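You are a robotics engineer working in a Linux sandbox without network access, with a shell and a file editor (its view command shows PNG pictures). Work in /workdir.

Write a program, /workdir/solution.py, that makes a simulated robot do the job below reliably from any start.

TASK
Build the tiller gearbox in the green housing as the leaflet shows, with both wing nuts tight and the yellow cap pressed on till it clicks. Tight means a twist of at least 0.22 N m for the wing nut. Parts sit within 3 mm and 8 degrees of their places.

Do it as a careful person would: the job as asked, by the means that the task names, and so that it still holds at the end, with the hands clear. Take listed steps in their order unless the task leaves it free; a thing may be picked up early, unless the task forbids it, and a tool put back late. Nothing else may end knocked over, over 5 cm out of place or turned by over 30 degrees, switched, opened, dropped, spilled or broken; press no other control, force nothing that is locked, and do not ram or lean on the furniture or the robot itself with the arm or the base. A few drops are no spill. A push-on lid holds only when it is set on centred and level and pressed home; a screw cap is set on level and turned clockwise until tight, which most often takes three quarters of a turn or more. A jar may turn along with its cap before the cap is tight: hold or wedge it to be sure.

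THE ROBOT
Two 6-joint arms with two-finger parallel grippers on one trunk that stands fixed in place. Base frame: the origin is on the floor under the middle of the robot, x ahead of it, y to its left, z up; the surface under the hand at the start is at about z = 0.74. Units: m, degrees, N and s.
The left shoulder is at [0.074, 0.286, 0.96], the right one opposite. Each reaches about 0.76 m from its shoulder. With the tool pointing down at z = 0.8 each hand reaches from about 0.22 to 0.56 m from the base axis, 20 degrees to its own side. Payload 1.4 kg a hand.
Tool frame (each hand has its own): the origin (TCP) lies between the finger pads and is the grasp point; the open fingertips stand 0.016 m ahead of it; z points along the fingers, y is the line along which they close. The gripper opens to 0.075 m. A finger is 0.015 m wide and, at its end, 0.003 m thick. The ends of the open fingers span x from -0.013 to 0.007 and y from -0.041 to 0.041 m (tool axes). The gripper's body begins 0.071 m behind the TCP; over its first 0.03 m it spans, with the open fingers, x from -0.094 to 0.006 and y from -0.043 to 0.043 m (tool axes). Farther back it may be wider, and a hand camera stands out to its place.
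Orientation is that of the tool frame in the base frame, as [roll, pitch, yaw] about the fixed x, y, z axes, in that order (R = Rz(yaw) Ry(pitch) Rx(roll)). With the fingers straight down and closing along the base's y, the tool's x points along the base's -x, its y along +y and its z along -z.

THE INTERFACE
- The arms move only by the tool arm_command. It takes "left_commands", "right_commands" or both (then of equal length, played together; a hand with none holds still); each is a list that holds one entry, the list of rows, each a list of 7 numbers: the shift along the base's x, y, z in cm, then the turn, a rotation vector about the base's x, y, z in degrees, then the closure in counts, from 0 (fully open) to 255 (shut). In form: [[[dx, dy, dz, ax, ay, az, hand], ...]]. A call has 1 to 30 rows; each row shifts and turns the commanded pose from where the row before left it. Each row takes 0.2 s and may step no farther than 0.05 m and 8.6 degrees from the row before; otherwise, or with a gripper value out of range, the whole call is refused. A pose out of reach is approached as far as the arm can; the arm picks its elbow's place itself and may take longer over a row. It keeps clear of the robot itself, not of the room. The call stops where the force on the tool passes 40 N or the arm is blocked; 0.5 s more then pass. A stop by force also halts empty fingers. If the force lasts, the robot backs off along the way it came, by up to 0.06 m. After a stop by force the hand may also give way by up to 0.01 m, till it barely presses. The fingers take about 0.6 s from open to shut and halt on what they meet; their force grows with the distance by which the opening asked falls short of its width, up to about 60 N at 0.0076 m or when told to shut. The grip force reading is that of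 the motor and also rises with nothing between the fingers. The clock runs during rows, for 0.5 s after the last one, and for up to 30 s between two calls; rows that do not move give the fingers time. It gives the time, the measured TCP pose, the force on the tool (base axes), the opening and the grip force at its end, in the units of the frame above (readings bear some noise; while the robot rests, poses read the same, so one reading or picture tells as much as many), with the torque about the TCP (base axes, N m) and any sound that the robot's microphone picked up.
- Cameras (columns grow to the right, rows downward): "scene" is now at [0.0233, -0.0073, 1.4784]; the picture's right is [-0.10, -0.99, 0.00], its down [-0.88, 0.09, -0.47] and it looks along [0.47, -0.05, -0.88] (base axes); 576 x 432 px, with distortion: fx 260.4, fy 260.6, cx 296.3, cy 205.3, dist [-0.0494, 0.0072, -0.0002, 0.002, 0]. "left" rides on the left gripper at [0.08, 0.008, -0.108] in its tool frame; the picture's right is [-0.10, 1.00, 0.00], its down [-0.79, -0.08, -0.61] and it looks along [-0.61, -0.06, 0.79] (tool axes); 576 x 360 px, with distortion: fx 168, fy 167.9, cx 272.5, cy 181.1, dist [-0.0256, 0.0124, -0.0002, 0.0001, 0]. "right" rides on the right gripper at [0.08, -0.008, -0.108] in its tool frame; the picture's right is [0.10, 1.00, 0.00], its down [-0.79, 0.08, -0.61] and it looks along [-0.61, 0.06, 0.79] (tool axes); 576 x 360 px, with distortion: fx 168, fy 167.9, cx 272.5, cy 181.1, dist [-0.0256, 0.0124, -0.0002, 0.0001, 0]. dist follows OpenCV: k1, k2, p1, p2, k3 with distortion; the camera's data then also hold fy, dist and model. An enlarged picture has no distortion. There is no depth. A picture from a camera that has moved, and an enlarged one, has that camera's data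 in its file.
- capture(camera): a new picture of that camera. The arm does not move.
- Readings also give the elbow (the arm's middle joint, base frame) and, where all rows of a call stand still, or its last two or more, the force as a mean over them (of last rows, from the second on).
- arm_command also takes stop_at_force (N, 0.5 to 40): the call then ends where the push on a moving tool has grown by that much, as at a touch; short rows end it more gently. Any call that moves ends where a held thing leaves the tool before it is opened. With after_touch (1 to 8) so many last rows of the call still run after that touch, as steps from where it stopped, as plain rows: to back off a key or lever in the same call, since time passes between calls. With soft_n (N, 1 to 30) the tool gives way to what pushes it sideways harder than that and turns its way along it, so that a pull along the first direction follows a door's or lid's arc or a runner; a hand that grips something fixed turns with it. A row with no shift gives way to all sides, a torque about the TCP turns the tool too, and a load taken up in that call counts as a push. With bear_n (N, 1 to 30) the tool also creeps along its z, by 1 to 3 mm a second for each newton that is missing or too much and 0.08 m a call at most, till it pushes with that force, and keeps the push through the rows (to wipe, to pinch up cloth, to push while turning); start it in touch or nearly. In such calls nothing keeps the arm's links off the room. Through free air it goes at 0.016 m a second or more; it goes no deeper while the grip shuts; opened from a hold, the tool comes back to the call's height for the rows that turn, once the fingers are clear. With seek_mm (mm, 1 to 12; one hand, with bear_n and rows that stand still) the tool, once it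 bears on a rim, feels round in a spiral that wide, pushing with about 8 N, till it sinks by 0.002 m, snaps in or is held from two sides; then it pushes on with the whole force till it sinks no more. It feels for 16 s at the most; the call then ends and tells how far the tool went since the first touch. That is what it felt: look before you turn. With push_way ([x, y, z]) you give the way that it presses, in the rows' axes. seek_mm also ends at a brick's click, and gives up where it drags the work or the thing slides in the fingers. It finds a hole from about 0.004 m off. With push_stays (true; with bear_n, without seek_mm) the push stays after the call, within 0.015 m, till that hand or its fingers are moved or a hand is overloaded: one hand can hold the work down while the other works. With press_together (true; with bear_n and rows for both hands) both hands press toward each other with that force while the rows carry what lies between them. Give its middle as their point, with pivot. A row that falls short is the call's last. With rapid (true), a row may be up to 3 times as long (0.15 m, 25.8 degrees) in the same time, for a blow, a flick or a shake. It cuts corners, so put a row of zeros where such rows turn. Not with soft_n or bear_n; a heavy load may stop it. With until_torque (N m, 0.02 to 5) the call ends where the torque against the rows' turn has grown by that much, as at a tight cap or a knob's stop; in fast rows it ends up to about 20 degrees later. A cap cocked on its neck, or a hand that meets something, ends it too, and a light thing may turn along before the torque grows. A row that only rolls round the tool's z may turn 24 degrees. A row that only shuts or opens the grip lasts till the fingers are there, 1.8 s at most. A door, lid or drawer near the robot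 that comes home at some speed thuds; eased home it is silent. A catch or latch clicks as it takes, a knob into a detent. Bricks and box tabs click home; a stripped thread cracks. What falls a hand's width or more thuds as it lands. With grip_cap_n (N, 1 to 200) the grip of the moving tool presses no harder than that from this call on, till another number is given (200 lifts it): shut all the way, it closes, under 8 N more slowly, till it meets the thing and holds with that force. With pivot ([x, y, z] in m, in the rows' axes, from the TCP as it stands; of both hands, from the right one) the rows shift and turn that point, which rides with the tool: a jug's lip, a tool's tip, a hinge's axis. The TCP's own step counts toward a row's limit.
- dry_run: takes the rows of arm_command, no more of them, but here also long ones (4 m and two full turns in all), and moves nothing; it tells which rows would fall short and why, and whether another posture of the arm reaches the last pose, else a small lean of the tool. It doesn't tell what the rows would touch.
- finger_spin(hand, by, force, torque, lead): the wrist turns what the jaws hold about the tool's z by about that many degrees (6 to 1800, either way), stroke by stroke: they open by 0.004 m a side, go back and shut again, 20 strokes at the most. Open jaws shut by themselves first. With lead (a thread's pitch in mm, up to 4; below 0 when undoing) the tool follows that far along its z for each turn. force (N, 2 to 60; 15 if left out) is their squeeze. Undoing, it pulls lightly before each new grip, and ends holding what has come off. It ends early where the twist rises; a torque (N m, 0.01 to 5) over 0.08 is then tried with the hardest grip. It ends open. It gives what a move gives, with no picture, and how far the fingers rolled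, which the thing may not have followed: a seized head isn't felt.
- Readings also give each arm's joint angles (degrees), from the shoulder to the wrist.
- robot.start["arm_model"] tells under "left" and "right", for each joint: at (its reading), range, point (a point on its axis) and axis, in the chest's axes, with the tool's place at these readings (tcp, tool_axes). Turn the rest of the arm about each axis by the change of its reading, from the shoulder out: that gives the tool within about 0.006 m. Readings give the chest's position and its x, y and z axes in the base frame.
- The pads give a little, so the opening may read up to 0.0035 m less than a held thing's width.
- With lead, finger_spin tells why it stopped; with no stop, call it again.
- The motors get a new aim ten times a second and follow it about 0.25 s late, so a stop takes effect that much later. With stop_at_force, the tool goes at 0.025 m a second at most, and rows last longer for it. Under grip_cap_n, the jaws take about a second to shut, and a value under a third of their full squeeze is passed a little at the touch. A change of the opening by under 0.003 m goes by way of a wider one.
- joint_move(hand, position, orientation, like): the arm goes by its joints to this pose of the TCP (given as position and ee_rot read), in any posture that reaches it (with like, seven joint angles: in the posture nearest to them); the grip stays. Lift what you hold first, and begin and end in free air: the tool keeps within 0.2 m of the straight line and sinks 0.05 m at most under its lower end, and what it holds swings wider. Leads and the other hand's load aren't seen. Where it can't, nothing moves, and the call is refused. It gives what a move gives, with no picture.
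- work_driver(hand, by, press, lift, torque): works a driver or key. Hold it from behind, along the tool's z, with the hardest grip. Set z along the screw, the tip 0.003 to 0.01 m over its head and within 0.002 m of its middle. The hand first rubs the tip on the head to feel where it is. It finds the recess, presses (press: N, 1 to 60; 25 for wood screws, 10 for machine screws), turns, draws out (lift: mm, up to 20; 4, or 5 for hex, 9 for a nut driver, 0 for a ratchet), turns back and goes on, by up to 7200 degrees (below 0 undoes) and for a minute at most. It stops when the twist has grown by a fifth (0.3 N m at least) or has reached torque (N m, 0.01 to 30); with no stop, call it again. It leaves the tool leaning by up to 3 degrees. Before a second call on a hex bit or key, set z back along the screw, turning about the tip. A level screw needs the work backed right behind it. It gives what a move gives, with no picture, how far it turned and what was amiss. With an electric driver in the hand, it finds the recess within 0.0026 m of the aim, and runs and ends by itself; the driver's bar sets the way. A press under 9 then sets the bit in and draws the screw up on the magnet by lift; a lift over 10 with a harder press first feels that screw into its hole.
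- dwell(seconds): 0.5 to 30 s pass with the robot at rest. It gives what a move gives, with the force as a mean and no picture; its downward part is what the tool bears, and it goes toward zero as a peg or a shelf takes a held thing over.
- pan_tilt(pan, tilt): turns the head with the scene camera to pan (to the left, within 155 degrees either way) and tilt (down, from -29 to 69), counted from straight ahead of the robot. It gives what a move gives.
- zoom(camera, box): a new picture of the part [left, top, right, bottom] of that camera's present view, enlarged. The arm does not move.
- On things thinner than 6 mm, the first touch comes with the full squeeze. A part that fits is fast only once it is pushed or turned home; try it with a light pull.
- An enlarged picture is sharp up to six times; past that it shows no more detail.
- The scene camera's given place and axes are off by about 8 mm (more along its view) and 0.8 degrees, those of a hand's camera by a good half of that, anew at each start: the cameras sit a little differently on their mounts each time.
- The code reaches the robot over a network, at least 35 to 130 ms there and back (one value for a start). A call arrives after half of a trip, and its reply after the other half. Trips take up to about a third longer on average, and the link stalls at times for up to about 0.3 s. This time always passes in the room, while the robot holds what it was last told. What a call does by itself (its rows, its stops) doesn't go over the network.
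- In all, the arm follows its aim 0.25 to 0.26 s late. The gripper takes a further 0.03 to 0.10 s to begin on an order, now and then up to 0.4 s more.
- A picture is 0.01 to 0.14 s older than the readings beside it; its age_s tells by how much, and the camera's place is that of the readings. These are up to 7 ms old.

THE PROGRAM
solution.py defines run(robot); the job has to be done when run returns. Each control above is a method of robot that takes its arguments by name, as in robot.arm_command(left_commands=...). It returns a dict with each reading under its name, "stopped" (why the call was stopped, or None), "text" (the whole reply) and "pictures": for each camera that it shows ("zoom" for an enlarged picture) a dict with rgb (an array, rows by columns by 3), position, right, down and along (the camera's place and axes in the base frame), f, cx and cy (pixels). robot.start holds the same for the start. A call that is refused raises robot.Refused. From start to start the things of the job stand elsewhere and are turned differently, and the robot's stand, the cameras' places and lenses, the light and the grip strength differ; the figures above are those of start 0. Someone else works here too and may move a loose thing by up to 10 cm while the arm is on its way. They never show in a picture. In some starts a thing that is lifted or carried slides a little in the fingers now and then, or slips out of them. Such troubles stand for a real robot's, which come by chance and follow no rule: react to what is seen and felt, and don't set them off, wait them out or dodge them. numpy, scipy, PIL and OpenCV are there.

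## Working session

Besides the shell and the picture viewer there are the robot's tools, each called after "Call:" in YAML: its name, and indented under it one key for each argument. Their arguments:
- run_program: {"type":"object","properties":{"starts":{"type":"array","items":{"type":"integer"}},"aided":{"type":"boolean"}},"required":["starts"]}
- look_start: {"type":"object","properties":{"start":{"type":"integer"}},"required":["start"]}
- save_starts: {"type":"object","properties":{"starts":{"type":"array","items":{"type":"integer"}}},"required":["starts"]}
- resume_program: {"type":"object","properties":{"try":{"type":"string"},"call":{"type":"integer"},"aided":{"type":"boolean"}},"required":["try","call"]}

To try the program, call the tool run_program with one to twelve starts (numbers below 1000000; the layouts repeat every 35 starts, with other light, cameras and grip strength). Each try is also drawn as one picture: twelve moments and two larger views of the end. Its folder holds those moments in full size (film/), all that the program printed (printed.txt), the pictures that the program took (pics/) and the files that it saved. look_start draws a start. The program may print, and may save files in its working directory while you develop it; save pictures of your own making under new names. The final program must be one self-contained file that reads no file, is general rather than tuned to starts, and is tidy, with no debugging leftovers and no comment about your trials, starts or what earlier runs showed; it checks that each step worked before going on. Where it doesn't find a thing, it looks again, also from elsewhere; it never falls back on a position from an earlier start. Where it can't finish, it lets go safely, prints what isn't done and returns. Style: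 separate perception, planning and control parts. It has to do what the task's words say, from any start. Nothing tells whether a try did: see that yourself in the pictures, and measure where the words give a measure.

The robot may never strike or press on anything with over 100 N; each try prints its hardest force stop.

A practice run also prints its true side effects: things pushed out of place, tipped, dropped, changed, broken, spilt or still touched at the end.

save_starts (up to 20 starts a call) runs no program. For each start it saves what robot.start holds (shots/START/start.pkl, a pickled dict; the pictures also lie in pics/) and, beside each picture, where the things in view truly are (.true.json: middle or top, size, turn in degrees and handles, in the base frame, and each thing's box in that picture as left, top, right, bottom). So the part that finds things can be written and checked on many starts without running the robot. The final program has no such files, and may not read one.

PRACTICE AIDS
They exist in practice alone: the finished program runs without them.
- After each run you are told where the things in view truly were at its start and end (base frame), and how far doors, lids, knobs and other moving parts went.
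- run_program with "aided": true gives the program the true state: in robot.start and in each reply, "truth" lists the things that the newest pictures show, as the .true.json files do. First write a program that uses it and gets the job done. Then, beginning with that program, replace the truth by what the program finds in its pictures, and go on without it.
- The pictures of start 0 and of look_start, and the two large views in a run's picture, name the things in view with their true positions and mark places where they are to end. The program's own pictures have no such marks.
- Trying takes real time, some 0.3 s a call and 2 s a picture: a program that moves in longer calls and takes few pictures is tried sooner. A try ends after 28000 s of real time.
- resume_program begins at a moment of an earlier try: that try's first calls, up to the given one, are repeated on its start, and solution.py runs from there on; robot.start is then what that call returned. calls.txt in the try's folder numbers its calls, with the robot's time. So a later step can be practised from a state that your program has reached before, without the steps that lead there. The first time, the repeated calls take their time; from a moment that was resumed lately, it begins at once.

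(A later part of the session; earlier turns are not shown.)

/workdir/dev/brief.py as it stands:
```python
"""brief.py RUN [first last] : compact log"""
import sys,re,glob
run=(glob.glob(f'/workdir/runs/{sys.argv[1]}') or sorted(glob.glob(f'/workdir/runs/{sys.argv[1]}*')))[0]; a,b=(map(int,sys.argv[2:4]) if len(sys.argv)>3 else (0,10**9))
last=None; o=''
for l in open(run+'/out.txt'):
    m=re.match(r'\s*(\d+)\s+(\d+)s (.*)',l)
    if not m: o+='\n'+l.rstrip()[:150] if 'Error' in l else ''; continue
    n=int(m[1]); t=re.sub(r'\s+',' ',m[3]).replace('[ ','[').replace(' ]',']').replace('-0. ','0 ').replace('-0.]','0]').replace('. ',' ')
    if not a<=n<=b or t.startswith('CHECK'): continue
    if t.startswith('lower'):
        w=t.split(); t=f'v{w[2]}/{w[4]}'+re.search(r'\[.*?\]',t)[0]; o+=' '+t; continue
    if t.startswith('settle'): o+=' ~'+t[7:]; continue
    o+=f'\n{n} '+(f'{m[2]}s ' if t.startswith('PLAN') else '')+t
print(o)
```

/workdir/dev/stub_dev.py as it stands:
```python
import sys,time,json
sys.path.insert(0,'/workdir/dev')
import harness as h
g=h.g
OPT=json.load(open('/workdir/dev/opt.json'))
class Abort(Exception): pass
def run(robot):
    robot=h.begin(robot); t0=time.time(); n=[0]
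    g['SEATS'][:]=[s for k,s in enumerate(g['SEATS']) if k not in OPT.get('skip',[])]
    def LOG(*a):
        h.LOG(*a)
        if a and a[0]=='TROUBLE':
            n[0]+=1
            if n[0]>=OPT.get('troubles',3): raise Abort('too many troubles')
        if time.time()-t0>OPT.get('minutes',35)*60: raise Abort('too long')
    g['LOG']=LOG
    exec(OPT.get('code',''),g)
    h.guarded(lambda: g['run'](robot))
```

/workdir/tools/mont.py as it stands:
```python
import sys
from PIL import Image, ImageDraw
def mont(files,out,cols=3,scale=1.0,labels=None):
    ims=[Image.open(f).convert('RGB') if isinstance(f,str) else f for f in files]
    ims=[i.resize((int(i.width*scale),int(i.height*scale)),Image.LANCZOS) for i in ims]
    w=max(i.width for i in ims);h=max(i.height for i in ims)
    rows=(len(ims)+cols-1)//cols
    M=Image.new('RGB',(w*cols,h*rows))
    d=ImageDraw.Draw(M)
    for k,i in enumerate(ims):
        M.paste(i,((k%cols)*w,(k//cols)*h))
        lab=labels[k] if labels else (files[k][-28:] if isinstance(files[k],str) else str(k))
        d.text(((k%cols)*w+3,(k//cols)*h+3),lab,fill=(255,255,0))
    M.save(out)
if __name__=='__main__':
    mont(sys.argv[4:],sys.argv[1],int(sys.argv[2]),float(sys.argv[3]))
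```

```bash
cd /workdir && cat src/h_arm.py; cat dev/b.sh; cat dev/harness.py
```

```text
# ======================================================================================
# Control: cameras and arms
# ======================================================================================

class Camera:
    """Takes enlarged pictures of places in the room."""

    def __init__(self, robot, name, picture):
        self.robot, self.name = robot, name
        self.f, self.centre = picture["f"], np.array([picture["cx"], picture["cy"]])
        self.size, self.wood = np.array(picture["rgb"].shape[1::-1], float), wood_tint(picture)

    def zoom(self, camera_pose, point, half_width):
        """A picture round a point, at least half_width wide to each side of it."""
        p = apply(inv(camera_pose), point)
        half = np.clip(self.f * half_width / max(p[2], 0.03), self.size[0] / 13, self.size[0] / 3) * self.size / self.size[0]
        slope = p[:2] / max(p[2], 0.03)
        middle = np.clip(slope * (1 - 0.03 * min(slope @ slope, 2)) * self.f + self.centre, half, self.size - half)
        box = np.r_[middle - half, middle + half].tolist()
        return dict(self.robot.zoom(camera=self.name, box=box)["pictures"]["zoom"], wood=self.wood)


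class Head:
    """The scene camera, held in one direction."""

    def __init__(self, robot):
        robot.pan_tilt(pan=0, tilt=62)
        picture = robot.capture(camera="scene")["pictures"]["scene"]
        self.camera, self.pose = Camera(robot, "scene", picture), stated_pose(picture)

    def look(self, point, half_width):
        return View(self.camera.zoom(self.pose, point, half_width), self.pose)

    def level(self, T):
        """Correct the camera's pose so that a thing seen at T stands level on the table; returns its pose then."""
        seen = inv(self.pose) @ T
        self.pose = turned_about(self.pose, self.pose[:3, 3], swing(T[:3, 2], UP))
        along = self.pose[:3, 2]
        self.pose = shifted(self.pose, along * (TABLE_Z - (self.pose @ seen)[2, 3]) / along[2])
        return self.pose @ seen


class Arm:
    """One arm. Poses given to it are true ones: it learns from pictures how far its joints are from their readings."""

    ROW_SHIFT, ROW_TURN = 0.04, 8.0
    # How large its errors may be: lasting offsets of the joints, the base frame's place, and the joints' play.
    DOUBT = np.r_[np.radians([1, 1, 1.5, 2, 2, 2]), freedom((9, 9, 3), (0.25, 0.25, 0.8)),
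                  np.radians([0.15, 0.15, 0.2, 0.35, 0.35, 0.5])]
    STICKING, FADING = np.radians([0.3, 0.6, -1.1, 0.5, 0.4, 0.4]), (1.4, -1.25, 1.1, -0.9, 0.6, -0.3, 0)

    def __init__(self, robot, side):
        start = robot.start
        self.robot, self.side = robot, side
        self.kinematics = Kinematics(start["arm_model"][side], start["chest position"])
        self.camera = Camera(robot, side, start["pictures"][side])
        self.errors, self.doubt = np.zeros(18), np.diag(self.DOUBT ** 2)
        self.closure, self.sag, self.heard = 0, np.zeros(6), ""
        self.note(start)
        self.aim, self.last_seen = self.read, self.joints
        self.stated_mount = inv(self.read) @ stated_pose(start["pictures"][side])
        self.mount = self.stated_mount
        outward = np.sign(self.kinematics.base[1])
        self.home = pose((0.218, outward * 0.423, 1.03), tool_rotation(outward * 38, 15))

    def note(self, reply):
        rotation = Rotation.from_euler("xyz", reply[self.side + "_ee_rot"], degrees=True).as_matrix()
        self.read = pose(reply[self.side + "_position"], rotation)
        self.joints = np.radians(reply[self.side + "_joint angles"])[Kinematics.JOINTS]
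        self.opening = reply[self.side + "_gripper_width"]
        self.force, self.torque = np.array(reply[self.side + "_ft_force"]), np.array(reply[self.side + "_ft_torque"])  # LOG(
        self.heard += str(reply.get("heard") or "")
        if reply.get("heard") or reply.get("stopped"): LOG("HEARD", reply.get("heard"), str(reply.get("stopped"))[:90])

    @property
    def offsets(self):
        return self.errors[:6] + self.errors[12:]

    @property
    def frame(self):
        """Where the robot's base frame lies in the frame of the survey."""
        return stepped(np.eye(4), self.errors[6:12])

    def true_pose(self, q):
        return self.frame @ self.kinematics.forward(q + self.offsets)

    @property
    def T(self):
        """Where the tool truly is."""
        return self.true_pose(self.joints) @ inv(self.kinematics.forward(self.joints)) @ self.read

    def solve(self, T):
        """The joint readings at which the tool truly has each pose."""
        return self.kinematics.inverse(inv(self.frame) @ T) - self.offsets

    def aim_for(self, T, shake=0.0):
        """The commanded pose that brings the tool to a true pose; shake adds a share of the joints' sticking."""
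        q = self.solve(T) + self.sag + shake * self.STICKING
        if np.isnan(q).any():
            raise Trouble("a pose is out of reach")
        return self.kinematics.forward(self.kinematics.limited(q, 0.7))

    def miss(self, T, point):
        """How far a point of the tool is from where the pose T puts it."""
        return apply(T, point) - apply(self.T, point)

    # ---------------------------------------------------------------- pictures

    def look(self, point, half_width):
        picture = self.camera.zoom(self.T @ self.mount, point, half_width)
        self.read = stated_pose(picture) @ inv(self.stated_mount)
        view = View(picture, self.T @ self.mount)
        view.blockers = [(Gripper(self.opening), self.T)]
        return view

    def calibrate(self):
        """Find how the camera sits on the hand, from the open fingers; against another ground if they do not show well."""
        best = Fit(np.eye(4), 0.45)
        for way in ((0.07, 0, 0), (0.05, -0.06 * np.sign(self.home[1, 3]), 0), None):
            self.note(self.robot.dwell(seconds=0.5))
            picture = self.camera.zoom(self.mount, np.zeros(3), 0.07)
            self.stated_mount = inv(self.read) @ stated_pose(picture)
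            guesses = [pose(self.stated_mount[:3, 2] * depth * MM) for depth in range(-32, 33, 4)]
            fit = locate(View(picture, self.stated_mount), Gripper(self.opening), guesses, 0.018, freedom(8, 0.5), keep=6)
            best = max(best, fit, key=lambda fit: fit.score)
            LOG("calibrate %.2f" % fit.score, (fit.T[:3, 3] / MM).round(1))
            if best.score > 0.68 or way is None:
                break
            self.move([shifted(self.T, way)])
        self.mount = inv(best.T) @ self.stated_mount

    def reconcile(self, expected, seen, middle, doubt, blur=np.zeros(3)):
        """Share the gap between a thing's expected pose and the one that the arm makes it out to have.

        `doubt` is the gap's covariance, about the thing's middle, for a faultless arm and picture; `blur` is a shift
        by which the picture may deceive. Returns the thing's pose as it is to be taken now.
        """
        moved = np.degrees(np.abs(self.joints - self.last_seen).max())
        if moved > 0.05:
            kept = np.r_[np.ones(12), np.full(6, 0.7 * np.exp(-moved / 25))]
            self.errors, self.last_seen = self.errors * kept, self.joints
            self.doubt = self.doubt * np.outer(kept, kept) + np.diag((1.001 - kept ** 2) * self.DOUBT ** 2)
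        before, point = self.T, apply(seen, middle)
        by_joints = self.kinematics.jacobian(self.joints + self.offsets, apply(inv(self.frame), point))
        by_frame = np.eye(6)
        by_frame[:3, 3:] = np.cross(np.eye(3), point).T
        J = np.c_[by_joints, by_frame, by_joints]
        blur = np.pad(np.outer(blur, blur), (0, 3))
        trust = np.linalg.inv(J @ self.doubt @ J.T + doubt + blur)
        surprise = trust @ difference(expected @ pose(middle), seen @ pose(middle))
        self.errors = self.errors + self.doubt @ J.T @ surprise
        self.doubt = self.doubt - self.doubt @ J.T @ trust @ J @ self.doubt
        return shifted(self.T @ inv(before) @ seen, (blur @ surprise)[:3])

    # ---------------------------------------------------------------- motion

    def rows_to(self, target, last, pace):
        """Commanded poses, a row apart, on a straight line."""
        shift, angle = gap(target, last)
        n = max(1, int(np.ceil(max(shift / self.ROW_SHIFT, angle / self.ROW_TURN) / pace)))
        return [blend(last, target, (k + 1) / n) for k in range(n)]

    def send(self, steps, **options):
        """Play rows through commanded poses; a number among them is a row that sets the fingers to that opening."""
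        rows, last = [], self.aim
        for step in steps:
            if np.ndim(step) == 0:
                self.closure, step = closure_for(step), last
            for aim in self.rows_to(step, last, 3 if options.get("rapid") else 1.05):
                change, last = difference(aim, last), aim
                rows.append((aim, [*np.r_[change[:3] * 100, np.degrees(change[3:])].round(5).tolist(), self.closure]))
        for first in range(0, len(rows), 30):
            aims, batch = zip(*rows[first:first + 30])
            try:
                reply = self.robot.arm_command(**{self.side + "_commands": [list(batch)]}, **options)
            except self.robot.Refused as refusal:
                raise Trouble(f"a move was refused: {refusal}")
            self.note(reply)
            short = "out of reach" in reply["text"]
            self.aim = self.read if reply["stopped"] or short else aims[-1]
            if short:
                raise Short("the arm fell short of a pose")
            if reply["stopped"]:
                break
        return reply

    def rows_through(self, path, pace=1.0, start=None):
        """Commanded poses, a row apart, on lines through true poses that are as straight as the joints' ranges allow."""
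        aims = [self.aim if start is None else start]
        for target in path:
            aims += self.rows_to(self.aim_for(target), aims[-1], pace)
        q = self.kinematics.inverse(np.array(aims[1:]))
        bent = self.kinematics.forward(self.kinematics.limited(q, 0.7))
        return [aim if np.isnan(other).any() else other for aim, other in zip(aims[1:], bent)]

    def follow(self, steps, **options):
        """Play rows that nothing should stop."""
        reply = self.send(steps, **options)
        if reply["stopped"]:
            raise Trouble("the arm was stopped: " + str(reply["stopped"]))

    def move(self, path, pace=1.0):
        """Go through true poses in free air."""
        self.follow(self.rows_through(path, pace))

    def swing_home(self):
        """Go from the pose at the start, high over the table, to where the arm hides nothing."""
        ends = self.joints, self.solve(self.home)
        self.move(self.true_pose(np.linspace(*ends, 2 + int(np.degrees(np.abs(ends[1] - ends[0])).max() / 6))[1:]))

    def learn(self, T, share):
        """Take a share of what is missing to the pose T for the joints' sag."""
        self.sag += share * np.nan_to_num(self.solve(T) - self.solve(self.T)).clip(-0.04, 0.04)

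    def place(self, path, pace=0.25):
        """Move, and end with a fading shake that frees the joints from their friction."""
        self.follow(self.rows_through(path, pace) + [self.aim_for(path[-1], shake) for shake in self.FADING])

    def settle(self, path, points, within):
        """Move in free air, and correct the aim until some points of the tool are in place."""
        for share in (0.7, 0.5, 0.35, 0.3):
            self.place(path)
            path = path[-1:]
            self.learn(path[0], share)
            LOG("settle", (self.miss(path[0], points) / MM).round(1).ravel())
            if np.linalg.norm(self.miss(path[0], points) * [1, 1, 0.4], axis=-1).max() < within:
                break

    def lower(self, T, point, until=0.0, most_lag=4 * MM):
        """Go straight down to `until` above the pose T, or till something bears the tool; returns the height left."""
        left = level = -self.miss(T, point)[2]
        while left - level < most_lag and left > until:
            self.follow([self.aim_for(raised(T, level - 7 * MM * min(k / 4, 1)), shake)
                         for k, shake in enumerate((1.0, -1.0, 1.0, -0.8, 0.4, 0), 1)])
            level, left = level - 7 * MM, -self.miss(T, point)[2]
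            LOG("lower", "left %.1f level %.1f" % (left / MM, level / MM), (self.miss(T, point)[:2] / MM).round(1), self.force)
        return left


def closure_for(opening):
    return int(np.clip(round(255 * (1 - opening / (FULL_OPENING * MM))), 0, 255))
#!/bin/bash
# b.sh RUN [first last]: terse log
python3 /workdir/dev/brief.py "$@" | grep -v "^[0-9]* stock\|farther" | cut -c1-${W:-260} | sed -E 's/ \[0\.[0-9]+ 0\.[0-9]+ [0-9.]+ [0-9.]+ [0-9.]+ [0-9.]+ ?\]//'
"""Development harness: module from src, logging, overlays, checkpoints."""
import sys,types,pickle,os,time,io,traceback,numpy as np,cv2
sys.path.insert(0,'/workdir/dev')
import vis
from devlog import Logged
gen=types.ModuleType('gen'); sys.modules['gen']=gen; g=gen.__dict__
vis.use(g)
np.set_printoptions(precision=3,suppress=True,linewidth=200)
R=[None]; T0=time.time(); out=[None]
def LOG(*a):
    if out[0] is None: print(*a); return
    print(f'{R[0].n:4d} {time.time()-T0:4.0f}s',*a,file=out[0],flush=True)
g['LOG']=LOG
pending={}
_refine=g['refine']
def refine(views,shape,T,*a,**k):
    f=_refine(views,shape,T,*a,**k)
    v=views[0]
    if out[0] is not None and v.size[0]>=570 and len(views)==1:
        key=(id(v),id(shape))
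        if key not in pending or pending[key][2].score<=f.score: pending[key]=(v,shape,f,v.pose.copy(),list(v.blockers),k.get('but'))
    return f
g['refine']=refine
def flush():
    byview={}
    for v,shape,f,P,B,but in pending.values(): byview.setdefault(id(v),[]).append((v,shape,f,P,B))
    for items in byview.values():
        v=items[0][0]
        if not hasattr(v,'tag') or v.tag[1]=='scene': continue
        keep=v.pose,v.blockers; v.pose,v.blockers=items[0][3],items[0][4]
        items=sorted(items,key=lambda i:-i[2].score)[:2]
        im=vis.overlay(v,[(s,f.T) for _,s,f,_,_ in items]); v.pose,v.blockers=keep
        cv2.putText(im,f'{v.tag[0]} '+' '.join(f'{f.score:.2f}' for _,_,f,_,_ in items),(3,14),0,0.5,(255,255,0),1,cv2.LINE_AA)
        vis.save(f'dbg/{v.tag[0]:04d}.jpg',im)
    pending.clear()
_look=g['Arm'].look
def look(self,*a,**k):
    flush(); v=_look(self,*a,**k); v.tag=(R[0].n,self.side); return v
g['Arm'].look=look
_hlook=g['Head'].look
def hlook(self,*a,**k):
    flush(); v=_hlook(self,*a,**k); v.tag=(R[0].n,'head'); return v
g['Head'].look=hlook
_fp=g['View'].for_parts
def fp(self,*a,**k):
    v=_fp(self,*a,**k)
    if hasattr(self,'tag') and self.tag[1]!='head': v.tag=self.tag
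    return v
g['View'].for_parts=fp
_follow=g['follow_part']
def follow(view,kind,*a,**k):
    f=_follow(view,kind,*a,**k)
    if out[0] is not None: pending[id(view),id(kind.shape)]=(view,kind.shape,f,view.pose.copy(),list(view.blockers),None)
    return f
g['follow_part']=follow
def named():
    d={}
    for n,o in g.items():
        if isinstance(o,(g['Shape'],g['Kind'])): d[n]=o
        if isinstance(o,g['Kind']): d[n+'.shape']=o.shape
    for k,s in enumerate(g['SEATS']): d[f'seat{k}']=s
    for kind,hs in g['HOLDS'].items():
        for k,h in enumerate(hs): d[f'hold{kind.name}{k}']=h
    return d
def checkpoint(state,label=''):
    ids={id(o):n for n,o in named().items()}; ids[id(R[0])]='robot'
    class P(pickle.Pickler):
        def persistent_id(s,o): return ids.get(id(o))
    with open(f'ck_{R[0].n}.pkl','wb') as f: P(f).dump(state)
    LOG('CHECKPOINT',R[0].n,label)
def restore(fn):
    d=named(); d['robot']=R[0]
    class U(pickle.Unpickler):
        def persistent_load(s,i): return d[i]
    with open(fn,'rb') as f: return U(f).load()
def begin(robot,first=0):
    open('src.txt','w').write(vis.source()); R[0]=Logged(robot); R[0].n=first; out[0]=open('out.txt','w'); os.makedirs('dbg',exist_ok=True); return R[0]
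def guarded(fn):
    try: fn()
    except Exception:
        LOG(traceback.format_exc()); print(traceback.format_exc()[-600:])
    flush()
```

```bash
cd /workdir && cp dev/stub_dev.py solution.py
```

```text
(no output)
```

Call:
run_program:
  starts: [21]

```text
start 21: the program ran to its end; ended at 811 s after 351 calls; force stops 0; side effects: none; picture: runs/046_start21/film.png
truly, at the start (base frame, m): flanged bush middle [0.318, 0.078, 0.751], turned -77.0 degrees; flanged bush middle [0.578, -0.237, 0.76], turned 15.0 degrees; flanged bush middle [0.454, -0.425, 0.76], turned 102.0 degrees; input pinion middle [0.388, 0.04, 0.78], turned 91.0 degrees; double gear middle [0.371, -0.357, 0.781], turned 131.0 degrees; output gear middle [0.603, -0.086, 0.784], turned -77.0 degrees; dowel pin middle [0.351, -0.12, 0.752], turned 118.0 degrees; dowel pin middle [0.483, -0.274, 0.761], turned -126.0 degrees; red housing gasket middle [0.4, 0.28, 0.758], turned -90.0 degrees; gear cover middle [0.603, 0.371, 0.761], turned 42.0 degrees; wing nut middle [0.394, -0.098, 0.749], turned 120.0 degrees; wing nut middle [0.377, -0.007, 0.749], turned -155.0 degrees; yellow blanking cap middle [0.777, -0.417, 0.745], turned 131.0 degrees
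truly, at the end (base frame, m): flanged bush middle [0.52, 0.03, 0.765], turned -152.0 degrees; flanged bush middle [0.52, -0.011, 0.765], turned 1.0 degrees; flanged bush middle [0.52, -0.058, 0.765], turned -55.0 degrees; input pinion middle [0.521, 0.03, 0.797], turned -179.0 degrees; double gear middle [0.372, -0.357, 0.772], turned 129.0 degrees; output gear middle [0.603, -0.086, 0.784], turned -77.0 degrees; dowel pin middle [0.351, -0.12, 0.752], turned 118.0 degrees; dowel pin middle [0.493, -0.253, 0.754], turned 159.0 degrees; red housing gasket middle [0.4, 0.28, 0.758], turned -90.0 degrees; gear cover middle [0.603, 0.371, 0.761], turned 42.0 degrees; wing nut middle [0.394, -0.098, 0.749], turned 120.0 degrees; wing nut middle [0.377, -0.007, 0.749], turned -155.0 degrees; yellow blanking cap middle [0.777, -0.417, 0.745], turned 131.0 degrees
At the middle bush: the arm was stopped: stopped in row 11 (right hand): the held thing left the tool; the commanded pose is now the measured one.
At the output bush: the arm was stopped: stopped in row 9 (right hand): the held thing left the tool; the commanded pose is now the measured one.
At the output bush: the fingers missed the bush.
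At the output bush: the fingers missed the bush.
At the double gear: the double gear is not where it was seen.
At the double gear: no hand can take a double gear to its place.
)
         ~~^^
  File "solution.py", line 18, in <lambda>
    h.guarded(lambda: g['run'](robot))
                      ~~~~~~~~^^^^^^^
  File "/workdir/src/j_job.py", line 114, in run
    while left and job.fill(left[0]):
                   ~~~~~~~~^^^^^^^^^
  File "/workdir/src/j_job.py", line 102, in fill
    LOG("TROUBLE", seat.name, trouble)
    ~~~^^^^^^^^^^^^^^^^^^^^^^^^^^^^^^^
  File "solution.py", line 14, in LOG
    if n[0]>=OPT.get('troubles',3): raise Abort('too many troubles')
                                    ^^^^^^^^^^^^^^^^^^^^^^^^^^^^^^^^
<run_path>.Abort: too many troubles
```

```bash
cd /workdir && W=200 dev/b.sh 046_start21 | head -150
```

```text
3 calibrate 0.87 [-6.6 -3.6 3.8]
6 calibrate 0.92 [-4.8 -0.5 0.1]
13 housing [0.521 -0.026 0.74] -89.2 leaflet 0.69 [-0.011 0.309 0.133] 3
32 fix 0.82 1015 [-10.7 5.3 -3.7 1.7 3.2 -2.7]
34 fix 0.82 947 [1.6 0.6 1.5 -0.4 -0.1 -0.2]
36 fix 0.84 830 [-0.5 -3.1 -0.8 -0.3 -0.3 -0.3]
38 confirm wing nut [0.384 -0.013 0.748] t126 0.35 0.21
38 scanned [0.384 -0.013 0.748] []
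38 48s PLAN input bush left cost 1.9 bush [0.318 0.07 0.751] lean 19 
42 fix 0.80 944 [3.6 -15.4 9.6 -1.4 -3.1 -3.4]
44 fix 0.81 936 [4.2 -0.8 2.9 -0.2 -0.7 0.2]
46 fix 0.83 810 [4.5 1.9 -0.6 0.5 -0.5 0]
48 find bush 0.69 317 [-4.4 -1.9 0.9 -0.7 -0.6 0.] ~[-0.4 0.1 0.2]
50 gripped 23.9 of 25.6
52 held bush 0.66 275 [-1.4 0 -0.8 0.2 -0.5 -0.1]
54 held bush 0.70 275 [0.3 0 -0.4 0 0.1 0]
55 fix 0.78 741 [2.5 0.7 0.7 0 -0.4 0.2] ~[0.5 0 0.3]
57 held bush 0.69 277 [0.3 0.2 -0.6 -0.2 -0.1 0.1]
58 fix 0.76 714 [-1.6 -1.5 0.3 0 0.1 -0.2] v13.0/9.0[-1.4 0.2]
59 sounded 0.4 -> 0.4
60 grope 3 [-1.2 2 -12.6] [-0.2 -0.1 0.6]
61 grope 4.5 [1.5 -0.5 -6.2] [-0.1 0.2 -0.1] v2.7/-0.8[-0.4 1.2] v0.8/-7.8[-0.1 1.1]
65 fix 0.79 741 [1.4 1.6 0.3 0.1 -0.1 0.2]
66 check 0.65 286 [-0.3 0.5 0.5 0 0.1 0]
66 93s PLAN middle bush right cost 2.2 bush [0.46 -0.433 0.76] lean 20 
69 find bush 0.76 318 [-3.7 0.2 0.1 -0.7 0 0] ~[-0.3 -1 0]
71 gripped 24.5 of 25.6
73 held bush 0.70 277 [0.1 0 -0.2 0 0.1 0.]
74 HEARD None stopped in row 11 (right hand): the held thing left the tool; the commanded pose is now th
74 TROUBLE middle bush the arm was stopped: stopped in row 11 (right hand): the held thing left the tool; the commanded pose is now the measured one
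96 confirm bush [0.482 -0.277 0.76] t74 0.51 0.56
96 confirm bush [0.482 -0.277 0.76] t74 0.51 0.56
96 scanned [0.482 -0.277 0.76] ['bush']
100 scanned [0.59 0.045 0.75] ['bush']
103 scanned [0.592 -0.095 0.75] ['bush']
106 scanned [0.337 0.252 0.74] ['bush']
109 scanned [0.34 0.052 0.74] ['bush']
114 scanned [0.343 -0.148 0.74] ['bush']
116 confirm bush [0.482 -0.277 0.76] t74 0.64 0.63
116 confirm bush [0.482 -0.277 0.76] t74 0.64 0.63
116 confirm bush [0.484 -0.278 0.78] t73 0.40 0.61
116 confirm bush [0.484 -0.278 0.78] t73 0.40 0.46
116 scanned [0.345 -0.348 0.74] []
116 196s PLAN middle bush right cost 3.7 bush [0.582 -0.242 0.76] lean 20 
118 find bush 0.73 316 [0.1 -1.3 1.7 -0.6 -0.1 0]
120 find bush 0.70 318 [-1.2 0.6 -0.6 0.1 0.2 0] ~[-0.3 3.5 -4.] ~[0.3 1.2 0.6]
123 gripped 24.0 of 25.6
126 held bush 0.70 271 [-0.1 0 0.9 0.1 0.4 0]
128 held bush 0.74 271 [-0.3 0 0.4 0 0 0.]
129 fix 0.81 736 [1.3 1.5 1.9 0.1 0 -0.2] ~[0.6 0.8 -3.2] ~[0.5 -1 -3.6] ~[1 -0.1 0.8] ~[0.9 0.1 0.4]
134 held bush 0.72 272 [-0.1 -0.1 0.1 0.1 -0.2 0]
135 fix 0.81 711 [-0.6 0.3 0 -0.1 0.1 0.] v10.9/9.1[-0.3 -0.1] v4.5/2.1[-1 -0.3] v0.7/-4.9[-0.8 -0.7]
140 fix 0.81 686 [-0.3 0.6 0.7 0 0 0.]
141 check 0.73 285 [0.1 0.6 0.5 0.1 -0.1 0]
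141 223s PLAN output bush right cost 8.7 bush [0.482 -0.277 0.76] lean 34 [0.347 -0.478 0.74]
143 find bush 0.67 286 [-1.9 -3.2 -2.9 -0.8 0.4 -0.4]
145 find bush 0.62 292 [0.3 1.9 0.4 0 0 0.2] ~[0.1 2.3 -0.3] ~[0.6 0.3 0.4]
148 gripped 24.5 of 25.6
150 held bush 0.68 248 [0.4 -0.3 0.2 0.6 0.1 0.5]
156 240s PLAN output bush right cost 1.6 bush [0.35 -0.48 0.751] lean 10 
158 find bush 0.72 297 [2.2 -0.1 0.9 -0.8 -0.1 0.] ~[-1 1 -0.3] ~[0.4 1.6 0.7] ~[-0.2 1.4 -0.1] ~[0.4 0 0.5]
163 gripped 23.4 of 25.6
165 held bush 0.68 271 [0.1 0 0 0 0 0]
166 HEARD thud stopped in row 9 (right hand): the held thing left the tool; the commanded pose is now the
166 TROUBLE output bush the arm was stopped: stopped in row 9 (right hand): the held thing left the tool; the commanded pose is now the measured one
185 312s PLAN output bush right cost 18.6 bush [0.325 -0.522 0.751] lean 35 [0.338 -0.483 0.756]
188 find bush 0.57 221 [-4.9 -3.7 -5.4 -2.9 -0.8 0.]
190 find bush 0.61 232 [0 -0.7 -2.5 -0.3 0 0] ~[-0.3 -1.3 -2.3] ~[0.4 -1.1 -1.1]
193 gripped 23.3 of 17.7
194 TROUBLE output bush the fingers missed the bush
213 402s PLAN output bush right cost 23.2 bush [0.325 -0.523 0.751] lean 35 [0.334 0.093 0.756]
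216 find bush 0.56 247 [-2.7 -1.6 -3.2 -2.6 -1.1 0] ~[0.1 1.1 -0.8]
218 gripped 23.2 of 17.7
219 TROUBLE output bush the fingers missed the bush
240 confirm bush [0.326 -0.525 0.751] t180 0.44 0.77
240 scanned [0.326 -0.525 0.751] []
240 491s PLAN output bush right cost 26.5 bush [0.326 -0.525 0.751] lean 45 [0.338 -0.483 0.756]
242 find bush 0.60 241 [-2.6 0 2 -0.6 1 0] ~[-0.2 0 -0.8]
244 gripped 16.3 of 17.7
246 held bush 0.60 212 [0.8 0 -1.9 -0.2 -0.2 0.2]
251 531s PLAN output bush right cost 12.5 bush [0.35 -0.48 0.752] lean 26 
254 find bush 0.61 280 [-3.7 -2.6 2.9 -1.4 0 4.8] ~[1.3 0 -1.] ~[-0.8 0.7 -0.3]
257 gripped 24.7 of 25.6
259 held bush 0.67 223 [0.7 0 -0.8 -0.2 0.2 0.2]
261 held bush 0.64 223 [0.4 0 -0.5 0 -0.4 0]
262 fix 0.67 622 [-0.3 2.6 2.5 0.4 0 0.3] ~[1.7 0.2 -0.2] ~[1.4 0.1 0.9] ~[0.3 0.5 0.4]
266 held bush 0.65 191 [0 0 0 0 0.2 0.]
267 fix 0.62 579 [-0.7 -0.8 -0.7 -0.2 0.2 -0.1] v14.1/10.0[-0.8 -0.2]
268 sounded 1.5 -> 0.7
269 grope 3 [-0.9 1 -10.9] [2.7 0.2 -1.8] v7.0/3.9[-0.4 -0.5] v4.6/-3.1[-0.4 -1.]
272 grope 3 [-1 -0.6 -4.6] [-0.5 -0.3 1.4]
273 grope 4.5 [-1.2 -0.3 -5.] [-1.9 -1.6 1.5]
274 grope 6 [-0.7 -0.9 -4.6] [-2 -0.9 1.]
275 grope 7.5 [-1 -0.5 -4.7] [-1.1 0 0.8]
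277 fix 0.70 705 [0.5 -0.1 0.3 0 -0.1 0]
278 check 0.28 135 [-0.2 0.2 0 -0.7 0.6 0.]
280 fix 0.77 568 [1.7 0.1 -0.5 0.6 -0.6 -0.1]
281 check 0.70 291 [-0.1 0.1 0.1 0.3 0.1 0]
281 583s PLAN input pinion left cost 1.7 input pinion [0.388 0.032 0.781] lean 20 
285 find input pinion 0.63 235 [-0.3 -1.1 -1.4 0.7 0.2 -0.2] ~[-2 0 1.8] ~[-0.1 0.9 -0.1]
288 gripped 10.9 of 11.9
291 held input pinion 0.59 194 [-1 -0.3 0.8 0.1 0.6 -0.5]
293 held input pinion 0.63 202 [-0.6 0.3 2.1 -0.7 -1.1 -1.4]
294 fix 0.79 745 [1.2 -0.1 1.2 -0.1 -0.1 0.1] ~[1.8 1.3 -0.7] ~[1.8 0.3 1.6] ~[2.1 0.5 3.] ~[0.2 -0.5 -0.9]
299 held input pinion 0.65 202 [-0.4 0 0.9 0.1 0.1 0.2]
300 fix 0.79 739 [-0.6 -1.1 -0.3 0 0 -0.1] v18.1/17.4[0.3 -0.5] v13.6/10.4[0.2 -0.7] v3.4/3.4[0.7 -0.3] v0.3/-3.6[0.5 -0.3]
306 fix 0.79 774 [0.21 0.24 0.36 0.21 0.25 0.17]
306 check 0.64 231 [0.4 0 0.6 -0.4 -0.3 29.3]
306 614s PLAN double gear right cost 2.2 double gear [0.377 -0.365 0.782] lean 25 
309 find double gear 0.24 338 [-1 -2.7 -5.7 -0.1 0.4 -0.1]
309 TROUBLE double gear the double gear is not where it was seen
329 scanned [0.59 0.045 0.75] ['double gear']
332 scanned [0.592 -0.095 0.75] ['double gear']
334 scanned [0.411 -0.394 0.75] ['double gear']
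337 scanned [0.337 0.252 0.74] ['double gear']
340 scanned [0.34 0.052 0.74] ['double gear']
345 scanned [0.343 -0.148 0.74] ['double gear']
349 scanned [0.345 -0.348 0.74] ['double gear']
351 scanned [0.348 -0.548 0.74] ['double gear']
351 TROUBLE double gear no hand can take a double gear to its place
351 Traceback (most recent call last):
```

View /workdir/runs/046_start21/film.png

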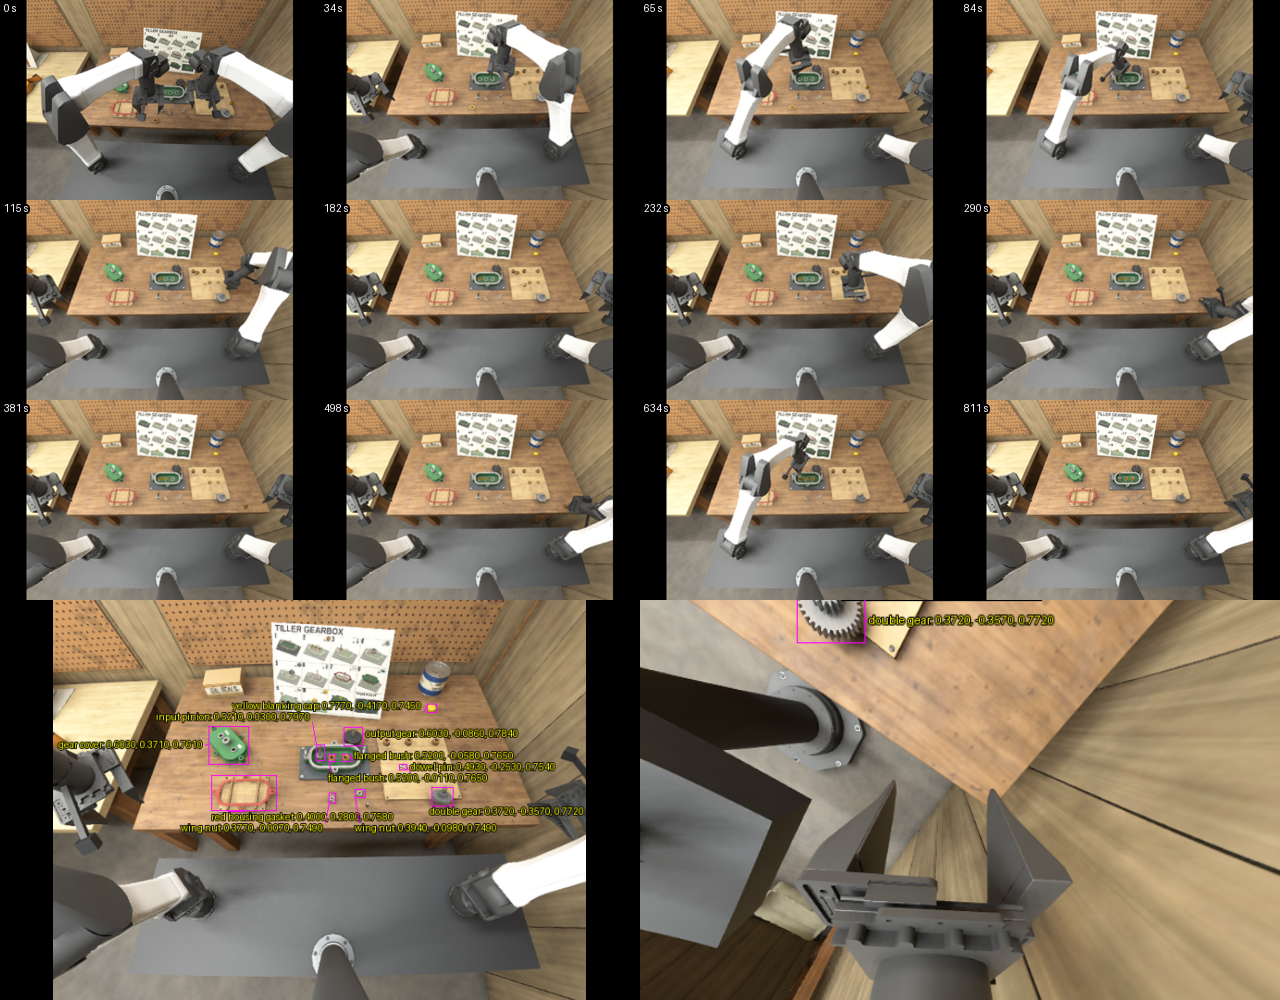

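```bash
cd /workdir && rm -f view/* && ls runs/046_start21/dbg | tr '\n' ' ' | cut -c1-900; python3 tools/mont.py view/a.png 3 0.8 runs/046_start21/dbg/0309.jpg runs/046_start21/my/0334* runs/046_start21/my/0349* runs/046_start21/my/0116* runs/046_start21/dbg/0190.jpg runs/046_start21/dbg/0216.jpg
```

```text
0009.jpg 0010.jpg 0011.jpg 0012.jpg 0013.jpg 0032.jpg 0034.jpg 0036.jpg 0038.jpg 0042.jpg 0044.jpg 0046.jpg 0048.jpg 0052.jpg 0054.jpg 0055.jpg 0057.jpg 0058.jpg 0065.jpg 0066.jpg 0069.jpg 0073.jpg 0096.jpg 0100.jpg 0103.jpg 0106.jpg 0109.jpg 0116.jpg 0118.jpg 0120.jpg 0126.jpg 0128.jpg 0129.jpg 0134.jpg 0135.jpg 0140.jpg 0141.jpg 0143.jpg 0145.jpg 0150.jpg 0158.jpg 0165.jpg 0188.jpg 0190.jpg 0216.jpg 0240.jpg 0242.jpg 0246.jpg 0254.jpg 0259.jpg 0261.jpg 0262.jpg 0266.jpg 0267.jpg 0277.jpg 0278.jpg 0280.jpg 0281.jpg 0285.jpg 0291.jpg 0293.jpg 0294.jpg 0299.jpg 0300.jpg 0306.jpg 0309.jpg 0329.jpg 0334.jpg 0337.jpg 0340.jpg 0345.jpg 0349.jpg 0351.jpg 
```

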